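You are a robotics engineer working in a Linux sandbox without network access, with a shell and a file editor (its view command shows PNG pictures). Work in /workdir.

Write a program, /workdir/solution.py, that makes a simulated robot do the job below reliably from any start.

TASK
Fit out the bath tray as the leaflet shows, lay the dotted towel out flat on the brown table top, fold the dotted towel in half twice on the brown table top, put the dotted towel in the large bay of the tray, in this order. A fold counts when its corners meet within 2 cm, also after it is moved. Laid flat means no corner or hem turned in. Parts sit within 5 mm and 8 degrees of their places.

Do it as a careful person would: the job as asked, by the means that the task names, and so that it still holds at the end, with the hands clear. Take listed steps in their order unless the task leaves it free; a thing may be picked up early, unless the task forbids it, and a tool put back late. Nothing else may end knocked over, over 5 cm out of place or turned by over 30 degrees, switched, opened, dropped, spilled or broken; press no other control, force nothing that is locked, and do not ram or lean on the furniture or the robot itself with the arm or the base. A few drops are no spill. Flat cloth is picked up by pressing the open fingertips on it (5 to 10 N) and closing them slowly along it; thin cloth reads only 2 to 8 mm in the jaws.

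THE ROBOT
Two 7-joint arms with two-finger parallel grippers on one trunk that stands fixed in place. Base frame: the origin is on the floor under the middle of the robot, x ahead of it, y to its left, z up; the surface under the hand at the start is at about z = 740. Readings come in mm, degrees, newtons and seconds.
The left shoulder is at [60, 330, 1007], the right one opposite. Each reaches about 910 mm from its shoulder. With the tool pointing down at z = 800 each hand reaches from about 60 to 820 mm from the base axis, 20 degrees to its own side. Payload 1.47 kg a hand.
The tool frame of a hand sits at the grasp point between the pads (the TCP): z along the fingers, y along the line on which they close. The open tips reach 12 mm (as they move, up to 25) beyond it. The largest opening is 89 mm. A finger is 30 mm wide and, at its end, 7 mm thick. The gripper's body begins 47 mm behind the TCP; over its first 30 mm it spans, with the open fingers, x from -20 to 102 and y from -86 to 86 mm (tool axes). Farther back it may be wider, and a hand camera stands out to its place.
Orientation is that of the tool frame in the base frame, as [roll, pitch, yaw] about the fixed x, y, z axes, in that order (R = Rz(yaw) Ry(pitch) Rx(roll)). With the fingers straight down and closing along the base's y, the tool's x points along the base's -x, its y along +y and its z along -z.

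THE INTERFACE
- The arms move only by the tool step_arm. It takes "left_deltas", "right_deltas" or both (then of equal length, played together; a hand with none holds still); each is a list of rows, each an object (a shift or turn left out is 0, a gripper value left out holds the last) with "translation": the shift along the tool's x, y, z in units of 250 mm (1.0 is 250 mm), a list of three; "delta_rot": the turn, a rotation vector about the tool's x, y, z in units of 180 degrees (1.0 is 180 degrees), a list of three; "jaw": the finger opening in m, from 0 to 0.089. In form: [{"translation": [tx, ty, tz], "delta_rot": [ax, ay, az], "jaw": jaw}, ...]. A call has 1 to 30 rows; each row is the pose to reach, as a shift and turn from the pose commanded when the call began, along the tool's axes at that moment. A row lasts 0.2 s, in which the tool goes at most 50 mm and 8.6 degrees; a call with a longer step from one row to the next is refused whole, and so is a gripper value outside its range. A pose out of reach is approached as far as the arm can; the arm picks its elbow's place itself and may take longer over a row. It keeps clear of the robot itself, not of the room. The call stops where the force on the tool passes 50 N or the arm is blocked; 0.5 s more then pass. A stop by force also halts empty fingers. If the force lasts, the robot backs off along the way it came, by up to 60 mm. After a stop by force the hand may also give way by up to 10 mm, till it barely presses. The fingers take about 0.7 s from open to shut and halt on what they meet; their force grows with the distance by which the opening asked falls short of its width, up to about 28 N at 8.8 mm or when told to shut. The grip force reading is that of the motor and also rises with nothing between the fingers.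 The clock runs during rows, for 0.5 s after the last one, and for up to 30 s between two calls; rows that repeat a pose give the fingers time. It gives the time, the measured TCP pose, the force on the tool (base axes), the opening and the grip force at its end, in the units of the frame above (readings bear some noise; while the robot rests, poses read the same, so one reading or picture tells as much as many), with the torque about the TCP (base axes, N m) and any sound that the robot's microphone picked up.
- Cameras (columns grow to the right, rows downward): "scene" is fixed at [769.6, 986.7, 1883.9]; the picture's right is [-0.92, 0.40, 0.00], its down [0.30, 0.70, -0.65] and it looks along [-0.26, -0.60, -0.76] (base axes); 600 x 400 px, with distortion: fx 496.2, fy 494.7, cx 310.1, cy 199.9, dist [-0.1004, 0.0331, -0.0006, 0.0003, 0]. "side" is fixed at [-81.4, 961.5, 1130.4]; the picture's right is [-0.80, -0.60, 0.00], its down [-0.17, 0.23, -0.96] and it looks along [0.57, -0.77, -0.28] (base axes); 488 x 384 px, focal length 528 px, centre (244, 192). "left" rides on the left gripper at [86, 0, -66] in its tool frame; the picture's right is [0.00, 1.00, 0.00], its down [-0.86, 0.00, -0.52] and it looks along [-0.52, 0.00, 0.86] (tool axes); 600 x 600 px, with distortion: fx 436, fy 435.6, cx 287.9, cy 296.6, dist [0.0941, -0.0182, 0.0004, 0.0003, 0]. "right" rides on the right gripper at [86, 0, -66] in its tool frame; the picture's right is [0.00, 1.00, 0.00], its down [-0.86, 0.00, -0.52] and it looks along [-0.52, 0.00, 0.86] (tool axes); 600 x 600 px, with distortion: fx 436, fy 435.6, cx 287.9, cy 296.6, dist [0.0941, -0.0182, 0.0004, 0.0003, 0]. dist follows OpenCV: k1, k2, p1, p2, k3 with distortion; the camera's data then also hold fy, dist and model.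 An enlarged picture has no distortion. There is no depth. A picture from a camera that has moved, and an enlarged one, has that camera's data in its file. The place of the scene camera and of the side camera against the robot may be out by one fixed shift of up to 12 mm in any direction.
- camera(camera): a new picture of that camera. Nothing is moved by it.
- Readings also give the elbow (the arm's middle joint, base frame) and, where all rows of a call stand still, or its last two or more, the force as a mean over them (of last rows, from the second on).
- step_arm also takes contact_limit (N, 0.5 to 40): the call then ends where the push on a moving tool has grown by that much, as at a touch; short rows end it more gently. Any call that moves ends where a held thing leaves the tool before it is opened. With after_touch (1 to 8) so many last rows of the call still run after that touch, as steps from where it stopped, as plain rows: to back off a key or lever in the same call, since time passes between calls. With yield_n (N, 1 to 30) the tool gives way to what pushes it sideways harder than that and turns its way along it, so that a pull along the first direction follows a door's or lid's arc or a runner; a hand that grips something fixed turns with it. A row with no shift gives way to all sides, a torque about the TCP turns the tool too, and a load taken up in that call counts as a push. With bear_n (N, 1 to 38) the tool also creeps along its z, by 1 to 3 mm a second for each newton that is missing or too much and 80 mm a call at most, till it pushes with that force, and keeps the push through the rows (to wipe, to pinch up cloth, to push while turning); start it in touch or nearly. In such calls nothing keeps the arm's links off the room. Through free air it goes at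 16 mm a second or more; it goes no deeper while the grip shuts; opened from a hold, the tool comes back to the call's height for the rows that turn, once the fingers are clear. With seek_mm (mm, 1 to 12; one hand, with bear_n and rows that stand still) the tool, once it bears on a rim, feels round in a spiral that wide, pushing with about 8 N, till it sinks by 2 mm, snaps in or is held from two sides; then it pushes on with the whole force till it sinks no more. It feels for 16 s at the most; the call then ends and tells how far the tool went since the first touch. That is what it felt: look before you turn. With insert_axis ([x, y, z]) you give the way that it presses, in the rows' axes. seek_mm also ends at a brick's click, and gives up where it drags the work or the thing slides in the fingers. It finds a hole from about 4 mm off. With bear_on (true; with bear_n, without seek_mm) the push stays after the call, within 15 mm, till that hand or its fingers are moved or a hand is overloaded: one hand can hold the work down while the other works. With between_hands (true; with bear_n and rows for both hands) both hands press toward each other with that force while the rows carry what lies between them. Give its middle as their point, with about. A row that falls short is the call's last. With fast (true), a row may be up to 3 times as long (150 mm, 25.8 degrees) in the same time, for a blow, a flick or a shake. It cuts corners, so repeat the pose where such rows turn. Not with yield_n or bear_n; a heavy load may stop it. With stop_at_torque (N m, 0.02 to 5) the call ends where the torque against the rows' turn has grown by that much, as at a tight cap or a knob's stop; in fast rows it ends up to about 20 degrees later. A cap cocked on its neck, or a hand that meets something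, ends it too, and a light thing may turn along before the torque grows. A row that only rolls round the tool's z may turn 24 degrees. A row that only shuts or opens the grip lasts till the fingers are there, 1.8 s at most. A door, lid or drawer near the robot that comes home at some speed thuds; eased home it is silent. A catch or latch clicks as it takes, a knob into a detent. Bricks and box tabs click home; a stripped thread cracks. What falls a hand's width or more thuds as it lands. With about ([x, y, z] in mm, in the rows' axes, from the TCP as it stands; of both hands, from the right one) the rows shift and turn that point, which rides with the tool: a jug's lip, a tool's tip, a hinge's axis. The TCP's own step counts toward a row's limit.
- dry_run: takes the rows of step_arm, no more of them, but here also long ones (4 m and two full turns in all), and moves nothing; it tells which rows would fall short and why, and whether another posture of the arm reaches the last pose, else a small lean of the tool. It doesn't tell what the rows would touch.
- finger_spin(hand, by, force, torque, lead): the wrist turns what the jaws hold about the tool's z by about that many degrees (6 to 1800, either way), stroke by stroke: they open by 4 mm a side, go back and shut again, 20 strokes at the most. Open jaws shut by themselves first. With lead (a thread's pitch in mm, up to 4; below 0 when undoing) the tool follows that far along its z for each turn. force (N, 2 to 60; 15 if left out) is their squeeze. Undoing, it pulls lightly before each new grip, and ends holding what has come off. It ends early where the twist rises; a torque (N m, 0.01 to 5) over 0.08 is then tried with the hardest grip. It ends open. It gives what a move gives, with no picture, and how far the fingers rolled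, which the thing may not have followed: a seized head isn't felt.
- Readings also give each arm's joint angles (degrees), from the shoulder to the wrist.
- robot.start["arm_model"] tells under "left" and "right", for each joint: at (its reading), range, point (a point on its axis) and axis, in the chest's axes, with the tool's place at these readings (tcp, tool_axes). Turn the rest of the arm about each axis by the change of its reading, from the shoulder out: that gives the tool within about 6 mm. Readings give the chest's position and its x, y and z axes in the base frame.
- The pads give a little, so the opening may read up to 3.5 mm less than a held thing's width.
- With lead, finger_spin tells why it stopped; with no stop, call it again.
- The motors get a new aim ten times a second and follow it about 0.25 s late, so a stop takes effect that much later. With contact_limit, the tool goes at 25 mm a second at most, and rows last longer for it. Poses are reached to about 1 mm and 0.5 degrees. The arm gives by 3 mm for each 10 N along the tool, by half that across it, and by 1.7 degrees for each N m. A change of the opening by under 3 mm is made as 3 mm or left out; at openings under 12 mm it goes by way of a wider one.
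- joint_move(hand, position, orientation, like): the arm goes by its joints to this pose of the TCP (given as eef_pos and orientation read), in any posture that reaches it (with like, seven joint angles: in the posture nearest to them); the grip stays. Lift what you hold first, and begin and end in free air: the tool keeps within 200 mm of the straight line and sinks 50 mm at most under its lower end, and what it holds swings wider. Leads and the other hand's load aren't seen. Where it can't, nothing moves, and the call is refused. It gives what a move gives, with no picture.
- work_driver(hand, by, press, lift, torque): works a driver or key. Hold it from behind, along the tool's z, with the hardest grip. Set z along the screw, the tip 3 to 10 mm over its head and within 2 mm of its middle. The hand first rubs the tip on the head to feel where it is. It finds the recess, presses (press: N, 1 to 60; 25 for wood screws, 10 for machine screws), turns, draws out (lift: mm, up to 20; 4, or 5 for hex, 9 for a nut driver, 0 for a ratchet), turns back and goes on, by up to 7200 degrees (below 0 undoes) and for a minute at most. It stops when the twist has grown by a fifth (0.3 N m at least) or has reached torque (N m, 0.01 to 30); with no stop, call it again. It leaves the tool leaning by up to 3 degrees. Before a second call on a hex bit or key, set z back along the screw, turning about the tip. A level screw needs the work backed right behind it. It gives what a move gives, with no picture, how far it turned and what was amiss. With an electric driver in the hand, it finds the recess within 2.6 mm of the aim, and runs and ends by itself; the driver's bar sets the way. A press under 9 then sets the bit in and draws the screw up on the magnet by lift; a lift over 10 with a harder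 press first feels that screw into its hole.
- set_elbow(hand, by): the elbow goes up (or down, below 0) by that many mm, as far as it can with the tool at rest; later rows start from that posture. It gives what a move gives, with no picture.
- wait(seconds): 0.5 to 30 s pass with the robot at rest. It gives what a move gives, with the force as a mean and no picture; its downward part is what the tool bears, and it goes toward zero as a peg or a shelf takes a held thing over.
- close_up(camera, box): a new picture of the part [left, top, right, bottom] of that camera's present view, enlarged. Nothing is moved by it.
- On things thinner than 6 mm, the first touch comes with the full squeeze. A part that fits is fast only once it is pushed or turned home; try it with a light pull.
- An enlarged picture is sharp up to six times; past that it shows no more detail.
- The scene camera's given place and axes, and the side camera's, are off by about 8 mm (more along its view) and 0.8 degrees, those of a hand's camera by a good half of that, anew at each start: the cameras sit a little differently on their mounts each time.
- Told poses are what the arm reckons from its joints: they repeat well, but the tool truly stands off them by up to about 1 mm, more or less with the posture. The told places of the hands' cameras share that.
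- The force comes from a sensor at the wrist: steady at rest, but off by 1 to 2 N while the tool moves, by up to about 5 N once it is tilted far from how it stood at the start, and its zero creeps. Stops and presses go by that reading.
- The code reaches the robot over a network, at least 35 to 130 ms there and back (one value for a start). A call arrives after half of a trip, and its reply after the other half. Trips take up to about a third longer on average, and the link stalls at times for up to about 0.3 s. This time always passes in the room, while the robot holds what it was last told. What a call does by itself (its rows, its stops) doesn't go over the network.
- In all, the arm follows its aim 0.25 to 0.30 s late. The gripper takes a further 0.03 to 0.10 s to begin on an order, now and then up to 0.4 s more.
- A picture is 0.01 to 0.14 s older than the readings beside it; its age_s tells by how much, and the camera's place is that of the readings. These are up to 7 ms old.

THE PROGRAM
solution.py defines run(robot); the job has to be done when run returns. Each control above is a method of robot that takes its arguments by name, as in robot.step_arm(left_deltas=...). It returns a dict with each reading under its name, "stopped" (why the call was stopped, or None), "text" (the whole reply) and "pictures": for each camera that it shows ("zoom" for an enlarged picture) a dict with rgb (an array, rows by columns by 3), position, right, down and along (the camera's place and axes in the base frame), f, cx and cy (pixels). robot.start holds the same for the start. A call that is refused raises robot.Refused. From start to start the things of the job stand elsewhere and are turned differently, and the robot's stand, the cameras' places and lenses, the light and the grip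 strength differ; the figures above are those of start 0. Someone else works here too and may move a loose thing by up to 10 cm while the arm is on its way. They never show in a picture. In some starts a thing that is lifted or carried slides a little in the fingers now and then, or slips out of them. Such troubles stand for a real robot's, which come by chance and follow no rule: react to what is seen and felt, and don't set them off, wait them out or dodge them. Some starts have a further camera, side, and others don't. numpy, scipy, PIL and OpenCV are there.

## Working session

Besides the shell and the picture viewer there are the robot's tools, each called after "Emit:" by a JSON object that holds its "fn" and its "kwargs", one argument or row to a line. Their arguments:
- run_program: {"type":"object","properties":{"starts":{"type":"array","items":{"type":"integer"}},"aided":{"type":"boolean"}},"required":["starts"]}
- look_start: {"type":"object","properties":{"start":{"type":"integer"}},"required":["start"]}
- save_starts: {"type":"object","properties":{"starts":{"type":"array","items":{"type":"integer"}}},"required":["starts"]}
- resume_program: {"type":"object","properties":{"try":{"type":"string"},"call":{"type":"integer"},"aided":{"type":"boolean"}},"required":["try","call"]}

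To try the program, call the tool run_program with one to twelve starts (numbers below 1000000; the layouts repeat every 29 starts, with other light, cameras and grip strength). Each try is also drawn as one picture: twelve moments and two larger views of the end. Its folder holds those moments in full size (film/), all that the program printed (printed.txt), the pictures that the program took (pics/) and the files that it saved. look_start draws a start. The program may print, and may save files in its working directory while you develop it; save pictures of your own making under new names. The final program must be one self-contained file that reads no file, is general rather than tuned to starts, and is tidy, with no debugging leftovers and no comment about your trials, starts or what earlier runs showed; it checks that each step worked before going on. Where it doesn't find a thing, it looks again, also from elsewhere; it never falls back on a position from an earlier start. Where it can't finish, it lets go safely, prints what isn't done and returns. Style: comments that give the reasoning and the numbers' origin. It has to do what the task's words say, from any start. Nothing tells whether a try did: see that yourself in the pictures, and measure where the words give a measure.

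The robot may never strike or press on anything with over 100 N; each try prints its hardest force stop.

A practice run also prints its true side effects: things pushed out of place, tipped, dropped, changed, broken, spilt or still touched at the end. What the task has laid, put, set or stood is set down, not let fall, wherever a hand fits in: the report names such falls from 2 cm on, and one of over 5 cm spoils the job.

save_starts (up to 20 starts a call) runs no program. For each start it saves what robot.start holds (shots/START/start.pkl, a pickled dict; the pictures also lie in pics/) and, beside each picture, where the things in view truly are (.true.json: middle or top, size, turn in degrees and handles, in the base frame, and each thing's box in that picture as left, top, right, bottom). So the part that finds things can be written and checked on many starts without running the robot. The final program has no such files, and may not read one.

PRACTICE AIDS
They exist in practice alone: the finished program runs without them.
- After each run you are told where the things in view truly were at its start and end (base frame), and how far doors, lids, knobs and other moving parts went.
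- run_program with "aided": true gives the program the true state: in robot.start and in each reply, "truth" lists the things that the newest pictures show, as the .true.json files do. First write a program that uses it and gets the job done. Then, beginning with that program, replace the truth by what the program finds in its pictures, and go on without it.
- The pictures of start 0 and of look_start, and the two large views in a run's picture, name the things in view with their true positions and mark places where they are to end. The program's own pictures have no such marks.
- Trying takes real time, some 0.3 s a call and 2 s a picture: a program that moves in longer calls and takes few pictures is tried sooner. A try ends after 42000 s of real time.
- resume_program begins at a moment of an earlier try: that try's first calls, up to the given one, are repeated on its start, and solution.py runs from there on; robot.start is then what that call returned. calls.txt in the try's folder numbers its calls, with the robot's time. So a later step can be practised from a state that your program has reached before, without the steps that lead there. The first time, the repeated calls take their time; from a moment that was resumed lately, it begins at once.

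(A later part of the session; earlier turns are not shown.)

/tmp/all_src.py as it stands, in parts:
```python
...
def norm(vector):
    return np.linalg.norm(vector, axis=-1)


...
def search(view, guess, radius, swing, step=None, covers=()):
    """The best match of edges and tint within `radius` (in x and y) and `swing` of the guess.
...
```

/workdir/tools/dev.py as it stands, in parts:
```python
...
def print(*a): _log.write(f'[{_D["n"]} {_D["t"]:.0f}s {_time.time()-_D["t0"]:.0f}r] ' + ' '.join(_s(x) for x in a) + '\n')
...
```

```bash
cd /workdir && cat > tools/seat.py <<'E'
import sys,re,glob,numpy as np
rows={}; S=[]
for d in sorted(glob.glob('/workdir/runs/04[678]_*')+glob.glob('/workdir/runs/038_*')):
    L=open(d+'/log.txt').read().split('\n'); cur=None
    for i,l in enumerate(L):
        m=re.search(r'> insert <(.*?) \[',l)
        if m: cur=m[1]; sight=True; part=None; low=[]
        m=re.search(r'confirm view\d+ <(.*?) \[(.*?)\] y(\S+) t\S+ s(\S+)> shift \[(.*?)\] true\[(.*?)\]',l)
        if m and cur and sight:
            e=np.array(eval(m[2]))-eval(m[6]); sh=np.array(eval(m[5]))
            if m[1]==cur:
                if part is None or float(m[4])>part[0]: part=(float(m[4]),e)
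            else:
                sight=False; nxt=[x for x in L[i:i+14] if 'lowered to' in x]
                S.append((cur,d[-12:],float(m[4]),e[:2],(e-sh)[:2],part[1][:2] if part else np.zeros(2),[x.split()[-1] for x in nxt]))
        m=re.search(r'\] (NOT SEATED|SEATED) <(.*?) \[(.*?)\].* true\[(.*?)\] y\S+ t(\d+)',l)
        if m:
            ok=np.linalg.norm(np.array(eval(m[3]))-eval(m[4]))<6
            c=[re.search(r' s(\S+)> shift \[(.*?)\]',x) for x in L[i-3:i] if 'confirm' in x and '<'+m[2]+' [' in x]
            if c: rows.setdefault((m[2],ok,m[1]),[]).append(f'{c[-1][1]}/{np.linalg.norm(eval(c[-1][2])):.0f}')
for k in sorted(rows): print(k,' '.join(sorted(rows[k])))
for name in ('bottle stand','soap dish'):
    print(name)
    for s in S:
        if s[0]==name: print('  ',s[1],s[2],'seen err',s[3].round(1),'prior err',s[4].round(1),'part err',s[5].round(1),s[6])
E
python3 tools/seat.py | cut -c1-400; grep -n "def is_sure" -A6 src/*.py; grep -n "^STILL\|^RESTING\|^FLOATING" src/*.py; grep -n "clear\b\|sure" src/b_models.py | head
```

```text
('bottle stand', np.False_, 'NOT SEATED') 0.40/7 0.50/5 0.55/9
('bottle stand', np.False_, 'SEATED') 0.35/2 0.40/7 0.44/4
('bottle stand', np.True_, 'SEATED') 0.66/1 0.68/1 0.69/0 0.69/1 0.69/3 0.71/0 0.71/0 0.71/1 0.72/1 0.72/1 0.73/1 0.73/1 0.73/1 0.73/3 0.74/0 0.74/0 0.74/1 0.74/1 0.74/2 0.75/1 0.76/1 0.77/1 0.77/2 0.78/1 0.78/1 0.78/2 0.79/1 0.79/1 0.79/1 0.79/2 0.80/1 0.81/1 0.81/1
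('green bottle', np.True_, 'SEATED') 0.96/2 0.97/1 0.98/0 0.99/2 1.01/1 1.01/1 1.02/1 1.02/2 1.02/2 1.03/1 1.03/1 1.03/1 1.03/3 1.04/2 1.04/3 1.05/0 1.05/1 1.05/1 1.05/2 1.06/0 1.06/1 1.06/2 1.07/1 1.07/1 1.07/1 1.07/1 1.08/1 1.08/2 1.08/2 1.09/1 1.10/4 1.12/2 1.12/2
('orange bottle', np.True_, 'SEATED') 0.62/4 0.63/1 0.67/3 0.67/4 0.71/4 0.80/3 0.80/4 0.81/2 0.82/2 0.83/2 0.85/3 0.88/3 0.89/1 0.90/2 0.91/1 0.91/1 0.92/2 0.93/2 0.93/3 0.93/4 0.94/2 0.95/3 0.96/1 0.97/1 0.97/1 0.97/3 1.01/2 1.03/2 1.03/4 1.05/2 1.07/1 1.09/3
('soap', np.False_, 'SEATED') 1.07/8
('soap', np.True_, 'SEATED') 0.81/3 0.95/0 0.95/2 0.99/2 0.99/2 1.01/1 1.01/6 1.03/3 1.03/3 1.04/1 1.04/2 1.06/3 1.07/1 1.07/4 1.08/2 1.08/3 1.09/1 1.09/2 1.09/2 1.09/3 1.09/7 1.10/3 1.11/3 1.11/6 1.12/1 1.13/3 1.14/2 1.15/6 1.16/3 1.18/3
('soap dish', np.False_, 'NOT SEATED') 0.30/10 0.50/14
('soap dish', np.True_, 'SEATED') 0.84/2 0.85/1 0.86/1 0.90/3 0.92/3 0.93/1 0.94/1 0.94/1 0.94/1 0.94/2 0.94/3 0.95/4 0.96/1 0.97/1 0.98/2 0.99/2 1.00/1 1.00/1 1.00/1 1.00/2 1.01/1 1.01/2 1.02/1 1.02/2 1.03/2 1.04/2 1.04/3 1.05/1 1.06/1 1.07/3 1.08/2 1.13/1
('white bottle', np.False_, 'NOT SEATED') 0.38/12 0.41/12
('white bottle', np.True_, 'SEATED') 0.83/2 0.88/1 0.90/2 0.93/1 1.01/1 1.03/1 1.05/2 1.06/2 1.08/3 1.10/0 1.10/2 1.12/0 1.16/1 1.18/1 1.18/2 1.19/2 1.20/1 1.20/1 1.20/2 1.21/1 1.21/1 1.22/4 1.23/1 1.25/3 1.27/2 1.28/2 1.29/1 1.29/1 1.31/1 1.33/2 1.33/2 1.34/3 1.35/2
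bottle stand
   038_start232 1.27 seen err [0.7 0.6] prior err [0.6 0.8] part err [-0.1  0.3] ['0.6']
   038_start234 1.27 seen err [-1.  0.] prior err [-0.2  0.3] part err [-1.4 -0.3] ['-0.2']
   038_start235 1.32 seen err [-2.1  1.8] prior err [-3.6  0.2] part err [-1.8  0.8] ['25.5', '-2.5']
   038_start236 1.2 seen err [-0.2  1.3] prior err [-1.5  1.1] part err [-1.2  0.5] ['0.1']
   038_start237 1.45 seen err [-0.4  0.9] prior err [-0.9  0.4] part err [-1.  -0.1] ['-0.5']
   038_start238 1.65 seen err [-0.3  0.3] prior err [-0.4  0. ] part err [-0.3  0.1] ['24.8', '-0.7']
   038_start240 1.26 seen err [0.3 0.3] prior err [-0.1  0.1] part err [-0.5 -0.7] ['0.1']
   038_start242 1.32 seen err [ 0.2 -0.1] prior err [-0.4 -0. ] part err [0.  0.3] ['24.7', '-0.6']
   038_start243 0.81 seen err [ 0.5 -0.1] prior err [2.  0.6] part err [ 0.5 -0.8] ['0.4']
   038_start245 0.63 seen err [-2.2 -0.2] prior err [0.4 0.1] part err [-0.4  0. ] ['2.1']
   038_start245 0.62 seen err [-1.9  0.1] prior err [0.4 0.1] part err [-0.8 -0.2] ['2.3']
   038_start245 0.65 seen err [-2.3  0.1] prior err [0.4 0.1] part err [-0.8  0.2] ['2.0']
   038_start245 0.73 seen err [-0.8  0. ] prior err [0.4 0.1] part err [-0.2 -0.6] ['0.3']
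   038_start246 1.09 seen err [-1.6  0.4] prior err [-1.1  0.1] part err [-1.  -0.3] ['0.0']
   038_start248 1.53 seen err [ 0.  -0.1] prior err [0.3 0.2] part err [-0.6 -0.3] ['22.4', '-0.4']
   047_start270 1.26 seen err [-0.3  0.7] prior err [-0.6  0.4] part err [-0.8  0. ] ['0.1']
   047_start271 1.24 seen err [ 0.  -0.1] prior err [-0.1 -0.3] part err [-0.9 -0.1] ['0.3']
   047_start272 1.17 seen err [-0.3  1.1] prior err [-0.4  0.5] part err [-1.2  0.4] ['-0.3']
   047_start274 1.38 seen err [-0.5  0.4] prior err [-0.9  0.2] part err [-1.  -0.4] ['-0.5']
   047_start277 1.23 seen err [-0.7  0. ] prior err [-0.3 -0.2] part err [-0.9  0.1] ['24.5', '-0.4']
   047_start283 1.42 seen err [ 0.  -0.5] prior err [ 0.6 -0.3] part err [-0.6 -0.4] ['0.2']
   047_start287 1.15 seen err [-0.3  0.4] prior err [-0.6  0.2] part err [-0.9 -0.6] ['0.2']
   047_start288 1.21 seen err [0.5 0.5] prior err [0.4 0.5] part err [-0.1  0.5] ['-0.1']
   047_start290 0.71 seen err [-0.8 -0.4] prior err [ 1.4 -0. ] part err [ 0.2 -0.2] ['1.9']
   047_start290 0.82 seen err [0. 0.] prior err [1.3 0.1] part err [1.  0.3] ['-0.1']
   047_start292 1.32 seen err [ 0.5 -0.2] prior err [0.6 0.1] part err [-0.4 -0.3] ['0.1']
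   047_start293 1.13 seen err [-7.5  0.4] prior err [-2.7 -1.1] part err [-8.2 -2. ] ['26.2', '3.1']
   047_start295 1.29 seen err [-0.8  1.1] prior err [-1.6  0.6] part err [-1.6  0.9] ['22.0', '-2.0']
   048_start296 1.29 seen err [-0.4 -0.5] prior err [-0.4 -0.8] part err [-1.2 -1.2] ['0.5']
   048_start297 1.31 seen err [ 0.2 -0.2] prior err [-0.1 -0.4] part err [0. 0.] []
   048_start297 1.25 seen err [-0.2 -0.3] prior err [-0.2 -0.4] part err [-0.8 -0.2] ['24.7', '-1.2']
   048_start298 1.4 seen err [0.7 0.6] prior err [0.7 0.3] part err [-0.1 -0.8] ['-0.1']
   048_start300 1.3 seen err [0.2 0.5] prior err [0.3 0.5] part err [0. 0.] []
   048_start302 1.01 seen err [ 1.2 -1. ] prior err [ 0.5 -1. ] part err [-0.3 -1.5] ['-0.1']
   048_start304 1.42 seen err [ 0.2 -0.1] prior err [-0.  -0.2] part err [-0.3 -0.7] ['-0.4']
   048_start305 1.21 seen err [0.5 0.7] prior err [0.7 0.8] part err [-0.5  0. ] ['-0.1']
   048_start307 1.31 seen err [0.5 0.1] prior err [0.3 0.3] part err [0.2 0.4] ['-0.3']
   048_start310 0.74 seen err [-3.6  0.3] prior err [-0.3  0.5] part err [-1.  -0.5] ['21.6']
   048_start311 1.31 seen err [-0.1  0.8] prior err [0.4 0.5] part err [-0.9  0.3] ['0.1']
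   048_start316 1.23 seen err [-0.3 -0.7] prior err [-0.1 -0.7] part err [-1.3 -1.2] ['0.1']
   048_start320 1.16 seen err [-1.  0.] prior err [-0.6  0.5] part err [-0.6 -0.2] ['-0.3']
soap dish
   038_start232 0.96 seen err [0.4 0.7] prior err [0.6 0.8] part err [0. 0.] ['0.3']
   038_start234 0.93 seen err [-0.7 -0.4] prior err [-0.2  0.3] part err [0. 0.] ['-0.4']
   038_start235 1.24 seen err [-3.4 -2. ] prior err [-4.6  1.2] part err [0. 0.] ['25.6', '-1.8']
   038_start236 1.25 seen err [-0.4  0.7] prior err [-1.5  1.1] part err [0. 0.] ['0.7']
   038_start238 1.35 seen err [-0.3 -1.3] prior err [-1.4 -1. ] part err [0. 0.] ['0.0']
   038_start240 1.01 seen err [0.1 0.1] prior err [-0.2  0.1] part err [0. 0.] ['-0.3']
   038_start242 1.19 seen err [-0.1 -1.6] prior err [-1.3 -0. ] part err [0. 0.] ['-0.2']
   038_start243 1.32 seen err [1.8 0.2] prior err [2.  0.5] part err [0. 0.] ['0.2']
   038_start245 1.02 seen err [0.7 0.1] prior err [ 0.4 -1. ] part err [0. 0.] ['0.6']
   038_start246 1.4 seen err [-0.7  0.5] prior err [-1.1  0.1] part err [0. 0.] []
   038_start246 1.36 seen err [-1.   0.7] prior err [-1.1  0.2] part err [0. 0.] []
   038_start246 1.37 seen err [-1.   0.9] prior err [-1.1  0.1] part err [0. 0.] []
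   038_start246 1.36 seen err [-1.1  0.7] prior err [-1.1  0.2] part err [0. 0.] []
   038_start246 1.42 seen err [-0.9  0. ] prior err [-1.1  0.1] part err [0. 0.] []
   038_start246 1.36 seen err [-1.   0.7] prior err [-1.1  0.2] part err [0. 0.] []
   038_start246 1.38 seen err [-1.   0.9] prior err [-1.1  0.1] part err [0. 0.] []
   038_start246 1.36 seen err [-0.9  0.4] prior err [-1.1  0.1] part err [0. 0.] []
   038_start248 0.96 seen err [0.7 0.1] prior err [-0.7  1.1] part err [0. 0.] ['-0.2']
   047_start270 1.01 seen err [-0.4  0.4] prior err [-0.5  0.5] part err [0. 0.] ['0.2']
   047_start271 1.34 seen err [-0.1 -0.7] prior err [-0.1 -0.4] part err [0. 0.] ['0.2']
   047_start272 1.2 seen err [-0.4  0.8] prior err [-0.3  0.5] part err [0. 0.] ['0.0']
   047_start277 0.97 seen err [-0.6 -0.5] prior err [-1.3  0.8] part err [0. 0.] ['-0.6']
   047_start283 1.33 seen err [0.3 1.2] prior err [ 0.5 -0.2] part err [0. 0.] ['-0.4']
   047_start287 0.9 seen err [0.1 0.5] prior err [-0.6  0.2] part err [0. 0.] ['0.2']
   047_start288 1.23 seen err [-0.1  0. ] prior err [-0.6  0.5] part err [0. 0.] ['24.2', '-0.6']
   047_start290 0.96 seen err [0.8 0.4] prior err [2.4 0. ] part err [0. 0.] ['-0.1']
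   047_start292 0.93 seen err [ 1.1 -0.4] prior err [0.7 0.1] part err [0. 0.] ['-0.5']
   047_start293 1.06 seen err [-7.6 -4.7] prior err [-4.7 -0.1] part err [0. 0.] ['26.7', '-0.6']
   047_start295 1.46 seen err [-2.1  1.1] prior err [-3.6  0.6] part err [0. 0.] ['0.1']
   048_start296 1.1 seen err [-0.6 -0.3] prior err [-0.4 -0.8] part err [0. 0.] ['0.4']
   048_start297 1.36 seen err [-0.3 -1. ] prior err [-2.2 -3.4] part err [0. 0.] ['-0.1']
   048_start298 0.97 seen err [ 0.  -0.3] prior err [ 0.7 -0.7] part err [0. 0.] ['-0.3']
   048_start300 0.76 seen err [-1.8 10.9] prior err [ 1.3 13.5] part err [0. 0.] ['30.5']
   048_start302 0.95 seen err [ 0.7 -1. ] prior err [ 0.5 -1. ] part err [0. 0.] ['0.4']
   048_start304 1.38 seen err [ 0.2 -0.1] prior err [ 0.1 -0.1] part err [0. 0.] ['4.6']
   048_start305 0.99 seen err [0.5 1. ] prior err [0.6 0.7] part err [0. 0.] ['-0.1']
   048_start307 1.33 seen err [0.9 0.1] prior err [0.2 0.3] part err [0. 0.] ['0.3']
   048_start310 1.21 seen err [ 0.2 -0.2] prior err [0.7 1.5] part err [0. 0.] ['0.3']
   048_start311 1.38 seen err [0.1 0.4] prior err [0.4 0.5] part err [0. 0.] ['0.3']
   048_start316 1.23 seen err [-0.3 -1.8] prior err [-0.1 -0.7] part err [0. 0.] ['-0.5']
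   048_start320 0.92 seen err [-0.4  0.7] prior err [0.4 0.6] part err [0. 0.] ['0.3']
src/d_scene.py:8:def is_sure(thing, strictness=1.0):
src/d_scene.py-9-    return thing is not None and thing.score > strictness * PASS_MARKS.get(thing.shape, 0.72)
src/d_scene.py-10-
src/d_scene.py-11-
src/d_scene.py-12-def best_of(things):
src/d_scene.py-13-    return max(filter(None, things), key=lambda thing: thing.score, default=None)
src/d_scene.py-14-
src/c_vision.py:216:RESTING = (30, 30, 1e-3, 1e-3, 1e-3, 10)    # how far x, y, z and the three turns may be out
src/c_vision.py:217:STILL = (1, 1, 1e-3, 1e-3, 1e-3, 0.5)       # for what is known well and partly hidden
src/c_vision.py:218:FLOATING = (30, 30, 10, 1, 1, 10)           # as things seem to a camera not yet calibrated
6:# Each shape has its origin at its middle, x along its length and z up. Sizes were measured in
18:    """Edge samples [x, y, z, direction] along a straight edge, clear of its ends."""
```

```bash
cd /workdir && cat > tools/slips.py <<'E'
import re,glob,numpy as np
for d in sorted(glob.glob('/workdir/runs/04[78]_*')+glob.glob('/workdir/runs/03[568]_*')):
    L=open(d+'/log.txt').read().split('\n'); tray=None; act=None
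    for i,l in enumerate(L):
        if 'FITTED' in l: break
        m=re.search(r'<tray .*true\[(.*?)\]',l)
        if m: tray=np.array(eval(m[1]))
        m=re.search(r'> (insert|set_down|pick) (?:\w+ )?<(.*?) \[',l)
        if m: act=m[1],m[2]
        if 'Trying again' in l and ('held thing left' in l or 'slipped' in l):
            for x in L[i:i+400]:
                m=re.search(r'(examined|SEATED) <?'+act[1]+r'.* true\[(.*?)\] y\S+ t(\d+)',x)
                if m and 'NOT' not in x:
                    p=np.array(eval(m[2])); print(d[-12:],l.split()[0],*act,'rel tray',(p-tray)[:2],'z',p[2],'tilt',m[3],m[1],'NONE' if ' None ' in x else ''); break
E
python3 tools/slips.py; sed -n 1,60p src/d_scene.py; sed -n 205,256p src/c_vision.py
```

```text
035_start147 [214 set_down soap rel tray [ 25. 711.] z 753.0 tilt 0 examined 
035_start158 [83 insert green bottle rel tray [-52. 569.] z 785.0 tilt 0 examined 
035_start167 [173 pick soap rel tray [-78. 459.] z 753.0 tilt 0 examined 
036_start184 [114 insert orange bottle rel tray [ 96. 184.] z 773.0 tilt 63 examined NONE
036_start184 [530 insert soap dish rel tray [-87. 375.] z 768.0 tilt 90 examined 
036_start190 [101 set_down orange bottle rel tray [ 75. 728.] z 756.0 tilt 90 examined 
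036_start200 [37 insert bottle stand rel tray [-62. 521.] z 765.0 tilt 0 examined 
036_start200 [179 insert soap dish rel tray [-71. 598.] z 766.0 tilt 90 examined 
036_start204 [165 set_down orange bottle rel tray [-40. 531.] z 785.0 tilt 0 examined 
036_start204 [232 pick soap dish rel tray [-85. 546.] z 765.0 tilt 0 examined 
036_start220 [37 insert bottle stand rel tray [  2. 205.] z 765.0 tilt 0 examined 
038_start237 [97 insert white bottle rel tray [-51. 498.] z 785.0 tilt 0 examined 
047_start274 [38 set_down bottle stand rel tray [ 82. 801.] z 765.0 tilt 0 examined 
048_start297 [52 insert bottle stand rel tray [-43. 269.] z 765.0 tilt 0 examined 
048_start297 [211 set_down soap rel tray [-89. 811.] z 753.0 tilt 0 examined 
048_start300 [51 insert bottle stand rel tray [ 28. 188.] z 765.0 tilt 0 examined 
048_start300 [417 insert white bottle rel tray [-78. 573.] z 785.0 tilt 0 examined 
048_start310 [192 insert green bottle rel tray [-29. 176.] z 785.0 tilt 0 examined 


# True matches score about 0.6 by their edges and as much again by their tint. The stand has no
# tint of its own, and a white label hides part of the two coloured bottles'.
PASS_MARKS = {STAND: 0.4, GREEN: 0.56, ORANGE: 0.56}


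def is_sure(thing, strictness=1.0):
    return thing is not None and thing.score > strictness * PASS_MARKS.get(thing.shape, 0.72)


def best_of(things):
    return max(filter(None, things), key=lambda thing: thing.score, default=None)


def confirm(view, guess, radius, covers=(), freedom=RESTING, least=0.6):
    """Measure a thing that is about where it is thought to be."""
    thing = search(view, guess, radius, 4 if guess.period else 0, covers=covers)
    return measure(view, thing, covers, freedom, least)


def seek(view, guess, reach, covers):
    """The best match for a part that rests like the guess, within `reach` of it in x and y."""
    low = np.maximum(guess.centre[:2] - reach, view.eye[:2] - 380)
    high = np.minimum(guess.centre[:2] + reach, view.eye[:2] + 380)
    if (high - low).min() < 130:
        return None

    def near(xy, radius, step):
        there = guess.moved(at_height(xy - guess.centre[:2], 0))
        return search(view, there, radius, guess.period / 2, step, covers)

    found = []
    if guess.shape.tint is None:
        found.append(near((low + high) / 2, (high - low) / 2, 1.6))
    else:
        plan = Plan(view, low, high, guess.centre[2], 2, covers)
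        tinted = plan.likeness(guess.shape.tint) * ~dotted_ground(plan)
        patches = blur(tinted, 4) - 0.8 * blur(tinted, 20)      # of a part's size, not a wall's
        for _ in range(4):
            _, peak, _, spot = cv2.minMaxLoc(patches)
            if peak > 0.12:
                found.append(near(plan.xy[spot[::-1]], 45, 1.3))
                cv2.circle(patches, spot, 25, 0, -1)
    return best_of(confirm(view, thing, 6, covers, least=0.9) for thing in found)


def dots_of(plan):
    """Mask of the towel's navy dots: round, some 6.5 across, and set in white."""
    red = plan.tones[..., 0] + plan.tones[..., 2]
    ground = cv2.morphologyEx(red.astype(np.float32), cv2.MORPH_CLOSE, disc(5.5 / plan.step))
    dark = ((ground - red > 0.55) & (ground > -0.3) & plan.seen).astype(np.uint8)
    count, labels, stats, _ = cv2.connectedComponentsWithStats(dark, connectivity=4)
    cells = np.maximum(stats[:, cv2.CC_STAT_AREA], 1)
    blueness = np.bincount(labels.ravel(), (plan.tones[..., 1] - plan.tones[..., 0]).ravel(), count)
    good = (cells * plan.step ** 2 > 6) & (cells * plan.step ** 2 < 160) & (blueness / cells > 0.5)
    return good[labels] & (dark > 0)


def dotted_ground(plan):
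        in_sight = sample(view.sight(covers), pixels[None])[0] == 255
        good = in_sight & (top > 0.04) & (abs(fine) < 0.7)
        self.share_in_sight = in_sight.mean()
        self.points, self.normals = edges[good, :3], normals[good]
        self.pixels = (pixels + (steps[peak] + fine)[:, None] * normals)[good]

    def misses(self, thing):
        """How many pixels each edge would be off if the thing stood so."""
        return ((self.view.project(thing.world(self.points)) - self.pixels) * self.normals).sum(1)


RESTING = (30, 30, 1e-3, 1e-3, 1e-3, 10)    # how far x, y, z and the three turns may be out
STILL = (1, 1, 1e-3, 1e-3, 1e-3, 0.5)       # for what is known well and partly hidden
FLOATING = (30, 30, 10, 1, 1, 10)           # as things seem to a camera not yet calibrated


def adjust(sightings, things, freedom=RESTING, camera=None, slack=0.7):
    """Fit the things, and a camera's mount if given, to all sightings at once."""
    mount_spread = np.array([4, 4, 7, 0.4, 0.4, 0.4])       # from the robot's description

    def placed(values):
        changes = values[6:].reshape(-1, 6) * freedom
        return {thing.shape: thing.moved(change[:3], change[3:] * bool(thing.period))
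                for thing, change in zip(things, changes)}

    def errors(values):
        if camera:
            camera.mount = values[:6] * mount_spread
        trial = placed(values)
        misses = np.concatenate([each.misses(trial[each.thing.shape]) for each in sightings])
        # An edge more than `slack` pixels off is most likely another edge, and counts ever less.
        return np.concatenate([np.sign(misses) * np.sqrt(np.log1p((misses / slack) ** 2)), values])

    start = np.zeros(6 + 6 * len(things))
    if camera:
        start[:6] = camera.mount / mount_spread
    values = least_squares(errors, start, x_scale='jac', max_nfev=20).x
    errors(values)
    return list(placed(values).values())


def measure(view, thing, covers, freedom, least):
    """Refine a close guess, and score the part of it that is in sight.

    With less than the share `least` in sight, the rest counts against it.
    """
    for reach in (2.0, 1.0):
        sighting = Sighting(view, thing, reach, covers)
        thing, = adjust([sighting], [thing], freedom)
    score = search(view, thing, 1, 0, covers=covers).score
    thing.score = score / max(sighting.share_in_sight, least)
    return thing
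```

```bash
cd /workdir && sed -n 1,165p src/b_models.py | grep -v '^$' | sed -n 25,150p; cat tools/vload.py
```

```text
    (x0, y0, z0), (x1, y1, z1) = block
    posts = [line((x, y, z0), (x, y, z1)) for x in (x0, x1) for y in (y0, y1)]
    return np.vstack([rectangle(x0, x1, y0, y1, z0), rectangle(x0, x1, y0, y1, z1), *posts])
class Solid:
    """A shape made of square blocks, each given by its lowest and highest corner."""
    def __init__(self, name, size, tint, edges, blocks=(), rests=(), period=180):
        self.name, self.size, self.tint = name, np.array(size, float), tint
        self.rests = (UPRIGHT, *rests)
        self.edges, self.blocks, self.period = np.vstack(edges), np.array(blocks, float), period
        self.skin = grid(*[np.linspace(-s / 2, s / 2, int(s / 10) + 2) for s in size])
        self.skin = self.skin[(abs(self.skin) > self.size / 2 - 0.1).any(1)]
    def edges_from(self, eye):
        """The edge samples that no block hides from this eye point."""
        points = self.edges[:, :3]
        free = np.ones(len(points), bool)
        for low, high in self.blocks:
            walls = (np.array([low + 0.2, high - 0.2])[:, None] - points) / (eye - points + 1e-9)
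            free &= walls.max(0).min(1) < np.maximum(walls.min(0).max(1), 0)
        return self.edges[free]
def bridge(name, length, plate, leg, rounding, tint, marks):
    """A plate 52 wide on two end legs, 50 high in all; a rounded edge shows farther in."""
    end, side, under = length / 2 - rounding, 26 - rounding / 2, 25 - plate
    blocks = [((-end, -side, under), (end, side, 25)),
              ((-end, -side, -25), (leg - end, side, under)),
              ((end - leg, -side, -25), (end, side, under))]
    return Solid(name, (length, 52, 50), tint, [*map(block_edges, blocks), *marks], blocks,
                 (ON_END, ON_SIDE, UPSIDE_DOWN))
class Bottle:
    """A round body with a sloping shoulder and a narrower cap."""
    size = np.array([32.0, 32.0, 90.0])
    period = 0
    rests = (UPRIGHT, ON_END, UPSIDE_DOWN, turn([0, 62, 0]))    # the last: cap on the tray's rim
    blocks = ()
    profile = ((-45, 16), (21, 16), (31, 10.5), (45, 10.5))     # height and radius
    def __init__(self, name, tint):
        self.name, self.tint = name, tint
        heights = np.linspace(-45, 45, 12)
        radii = np.interp(heights, *zip(*self.profile))
        self.skin = np.vstack([circle(0, z, radius)[::2, :3] for z, radius in zip(heights, radii)])
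    def edges_from(self, eye):
        """The outline as seen from this eye point, and the rim of the end that faces it."""
        foot, shoulder_top, neck, top = self.profile
        edges = []
        for (z0, radius), (z1, _) in ((foot, shoulder_top), (neck, top)):
            graze = np.degrees(np.arccos(min(radius / (norm(eye[:2]) + 1e-9), 1)))
            if graze > 40:
                for side in radius * toward(angle_of(eye) + np.array([-graze, graze])):
                    edges.append(line((*side, z0), (*side, z1)))
        for z, radius in (foot, top):
            rim = circle(0, z, radius)
            edges.append(rim if eye[2] / z > 1 else rim[rim[:, :2] @ eye[:2] > radius ** 2])
        return np.vstack(edges)
HOLE_PITCH = 48.4
STAND = bridge('bottle stand', 149, 12, 8, 0, None,
               [circle(k * HOLE_PITCH, z, 16.8) for k in (-1, 0, 1) for z in (13, 25)])
DISH = bridge('soap dish', 87, 14, 7, 1.2, (-0.40, 0.42, -1.5),
              [rectangle(-33.1, 33.1, -20.6, 20.6, 25)])
SOAP_BLOCK = ((-31.2, -18.7, -12), (31.2, 18.7, 12))    # a little small, for its rounded edges
SOAP = Solid('soap', (63, 38, 26), (-0.10, -0.35, 0.2), [block_edges(SOAP_BLOCK)], [SOAP_BLOCK],
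             (ON_END, ON_SIDE))
GREEN = Bottle('green bottle', (-0.52, -0.19, -0.7))
PLAIN = Bottle('white bottle', WHITE)
ORANGE = Bottle('orange bottle', (0.18, -0.62, -0.4))
# The bays as x0, x1, y0, y1 in the tray's axes.
LONG_BAY, SMALL_BAY = (-28.3, 122.5, 81, 135), (-122.5, -34.3, 81, 135)
LARGE_BAY = (-122.5, 122.5, -135, 75)
TRAY = Solid('tray', (261, 286, 42), (-0.05, -0.08, -0.1),
             [rectangle(*bay, 21, 6) for bay in
              ((-130.5, 130.5, -143, 143), LONG_BAY, SMALL_BAY, LARGE_BAY)], period=360)
BAY_FLOOR, BAY_SIZE = np.array([0, -30, -15.0]), np.array([245, 210])   # of the large bay
TRAY_WALLS = ([grid((x, x + 8), (-143, 143), (-21, 21)) for x in (-130.5, 122.5)]
              + [grid((-130.5, 130.5), (y, y + 8), (-21, 21)) for y in (-143, 74, 135)])
TRAY.skin = TRAY.skin[(abs(TRAY.skin - BAY_FLOOR)[:, :2] > BAY_SIZE / 2 - 4).any(1)]
class Thing:
    """A shape at a place, `sunk` so deep in a seat; `score` is how well a picture bore it out."""
    def __init__(self, shape, centre, axes, sunk=0.0):
        self.shape, self.centre, self.axes = shape, np.array(centre, float), axes
        self.sunk, self.score = sunk, -1.0
    @classmethod
    def on_table(cls, shape, xy, axes):
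        return cls(shape, at_height(xy, TABLE + abs(axes[2]) @ shape.size / 2), axes)
    @property
    def yaw(self):
        return angle_of(self.axes[:, 0])
    @property
    def is_upright(self):
        return self.axes[2, 2] > 0.9
    @property
    def period(self):
        """The turn about the vertical after which it looks the same; 0 if it always does."""
        return self.shape.period if abs(self.axes[2, 2]) > 0.9 else 360
    @property
    def skin(self):
        return self.world(self.shape.skin)
    def world(self, points):
        return self.centre + np.asarray(points) @ self.axes.T
    def local(self, points):
        return (points - self.centre) @ self.axes
    def moved(self, shift, spin=(0, 0, 0)):
        return Thing(self.shape, self.centre + shift, turn(spin) @ self.axes, self.sunk)
    def riding(self, before, after):
        """Where this is once what it sits in has gone from one place to another."""
        return Thing(self.shape, after.world(before.local(self.centre)),
                     after.axes @ before.axes.T @ self.axes, self.sunk)
import pickle,glob,time,sys,os
src=''.join(open(f).read() for f in sorted(glob.glob('/workdir/src/[a-y]_*.py')))
open('/tmp/all_src.py','w').write(src)
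exec(compile(src,'/tmp/all_src.py','exec'))
from PIL import Image
NAMES={'bottle stand':STAND,'blue soap dish':DISH,'yuzu soap':SOAP,'small body wash bottle':GREEN,'small conditioner bottle':PLAIN,'small shampoo bottle':ORANGE,'cypress bath tray':TRAY}
def true_things(truth):
    return {NAMES[t['name']]:Thing(NAMES[t['name']],t['centre'],turn(UP*(t['yaw']+90))) for t in truth if t['name'] in NAMES}
def load(d):
    S=[s for s in pickle.load(open(d+'/shots.pkl','rb')) if any(s['pic'].get('dist',[0]))]
    cams={h:Camera() for h in SIDE}; V=[]; T={}; raw={}
    for s in S:
        v=View(s['pic'],cams[s['hand']],s['pos'],s['rot'],s['w']); v.tag=s['tag']; V.append(v)
        if v.camera.table_tones is None: v.camera.table_tones=np.median(tones(v.rgb[:360]).reshape(-1,3),0)
        T.update(true_things(s['truth'])); raw.update({t['name']:t for t in s['truth']})
    return V,T,raw
def draw(view,things,scale=1):
    im=cv2.resize(view.rgb.astype(np.uint8),None,fx=scale,fy=scale,interpolation=cv2.INTER_CUBIC)
    cs,_=cv2.findContours(view.open_sight,cv2.RETR_LIST,cv2.CHAIN_APPROX_NONE)
    cv2.drawContours(im,[c*scale for c in cs],-1,(255,0,255),1)
    for t in things:
        for p in view.project(t.world(visible_edges(view,t)[:,:3])):
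            cv2.circle(im,tuple(int(round(k)) for k in (p+.5)*scale-.5),1,(255,0,0),-1)
    return im
def tile(ims,cols,f,w=None):
    if w: ims=[cv2.resize(i,(w,w*i.shape[0]//i.shape[1]),interpolation=cv2.INTER_AREA) for i in ims]
    H=max(i.shape[0] for i in ims); W=max(i.shape[1] for i in ims)
    ims=[np.pad(i,((0,H-i.shape[0]),(0,W-i.shape[1]),(0,0))) for i in ims]
    while len(ims)%cols: ims.append(ims[0]*0)
    Image.fromarray(np.vstack([np.hstack(ims[k:k+cols]) for k in range(0,len(ims),cols)])).save(f)
BY={k.name:k for k in NAMES.values()}
def view_of(d,n,cams=None):
    s=pickle.load(open(f'/workdir/runs/{d}/views/{n}.pkl','rb'))
    pic=dict(s['pic']); pic['rgb']=cv2.imdecode(pic['rgb'],1)
    if cams is None: c=Camera(); c.mount=s['mount']
    else: c=cams[s['hand']]
    c.table_tones=s['tones']
    v=View(pic,c,s['pos'],s['rot'],s['w']); v.s=s; v.number=n
    v.things={BY[k]:Thing(BY[k],*t) for k,t in s['things'].items()}
    v.true=true_things(s['truth'] or []); v.raw={t['name']:t for t in s['truth'] or []}
    v.loads={h:Thing(BY[t[0]],s['pos']+s['rot']@t[1],s['rot']@t[2]) for h,t in s['loads'].items() if h==s['hand']}
    return v
np.set_printoptions(precision=2,suppress=True,linewidth=200)
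def cell_of(run):
    """a Cell (without a robot) with the state saved by that run"""
    s=pickle.load(open(f'/workdir/runs/{run}/state.pkl','rb')); by={k.name:k for k in NAMES.values()}
    class R: start={}
    c=Cell(R()); c.things={by[n]:Thing(by[n],*v) for n,v in s['things'].items()}; c.leaflet,c.heap,c.table_edge=s['leaflet'],s['heap'],s['edge']
    for h,(m,t) in s['cams'].items(): c.cameras[h].mount,c.cameras[h].table_tones=m,t
    back,side=c.table_edge+700,c.things[TRAY].centre[1]-370
    c.walls=np.vstack([grid([back],np.arange(side,800,40),range(740,1400,40)),grid(np.arange(100,back,40),[side],range(740,1400,40))])
    return c
```

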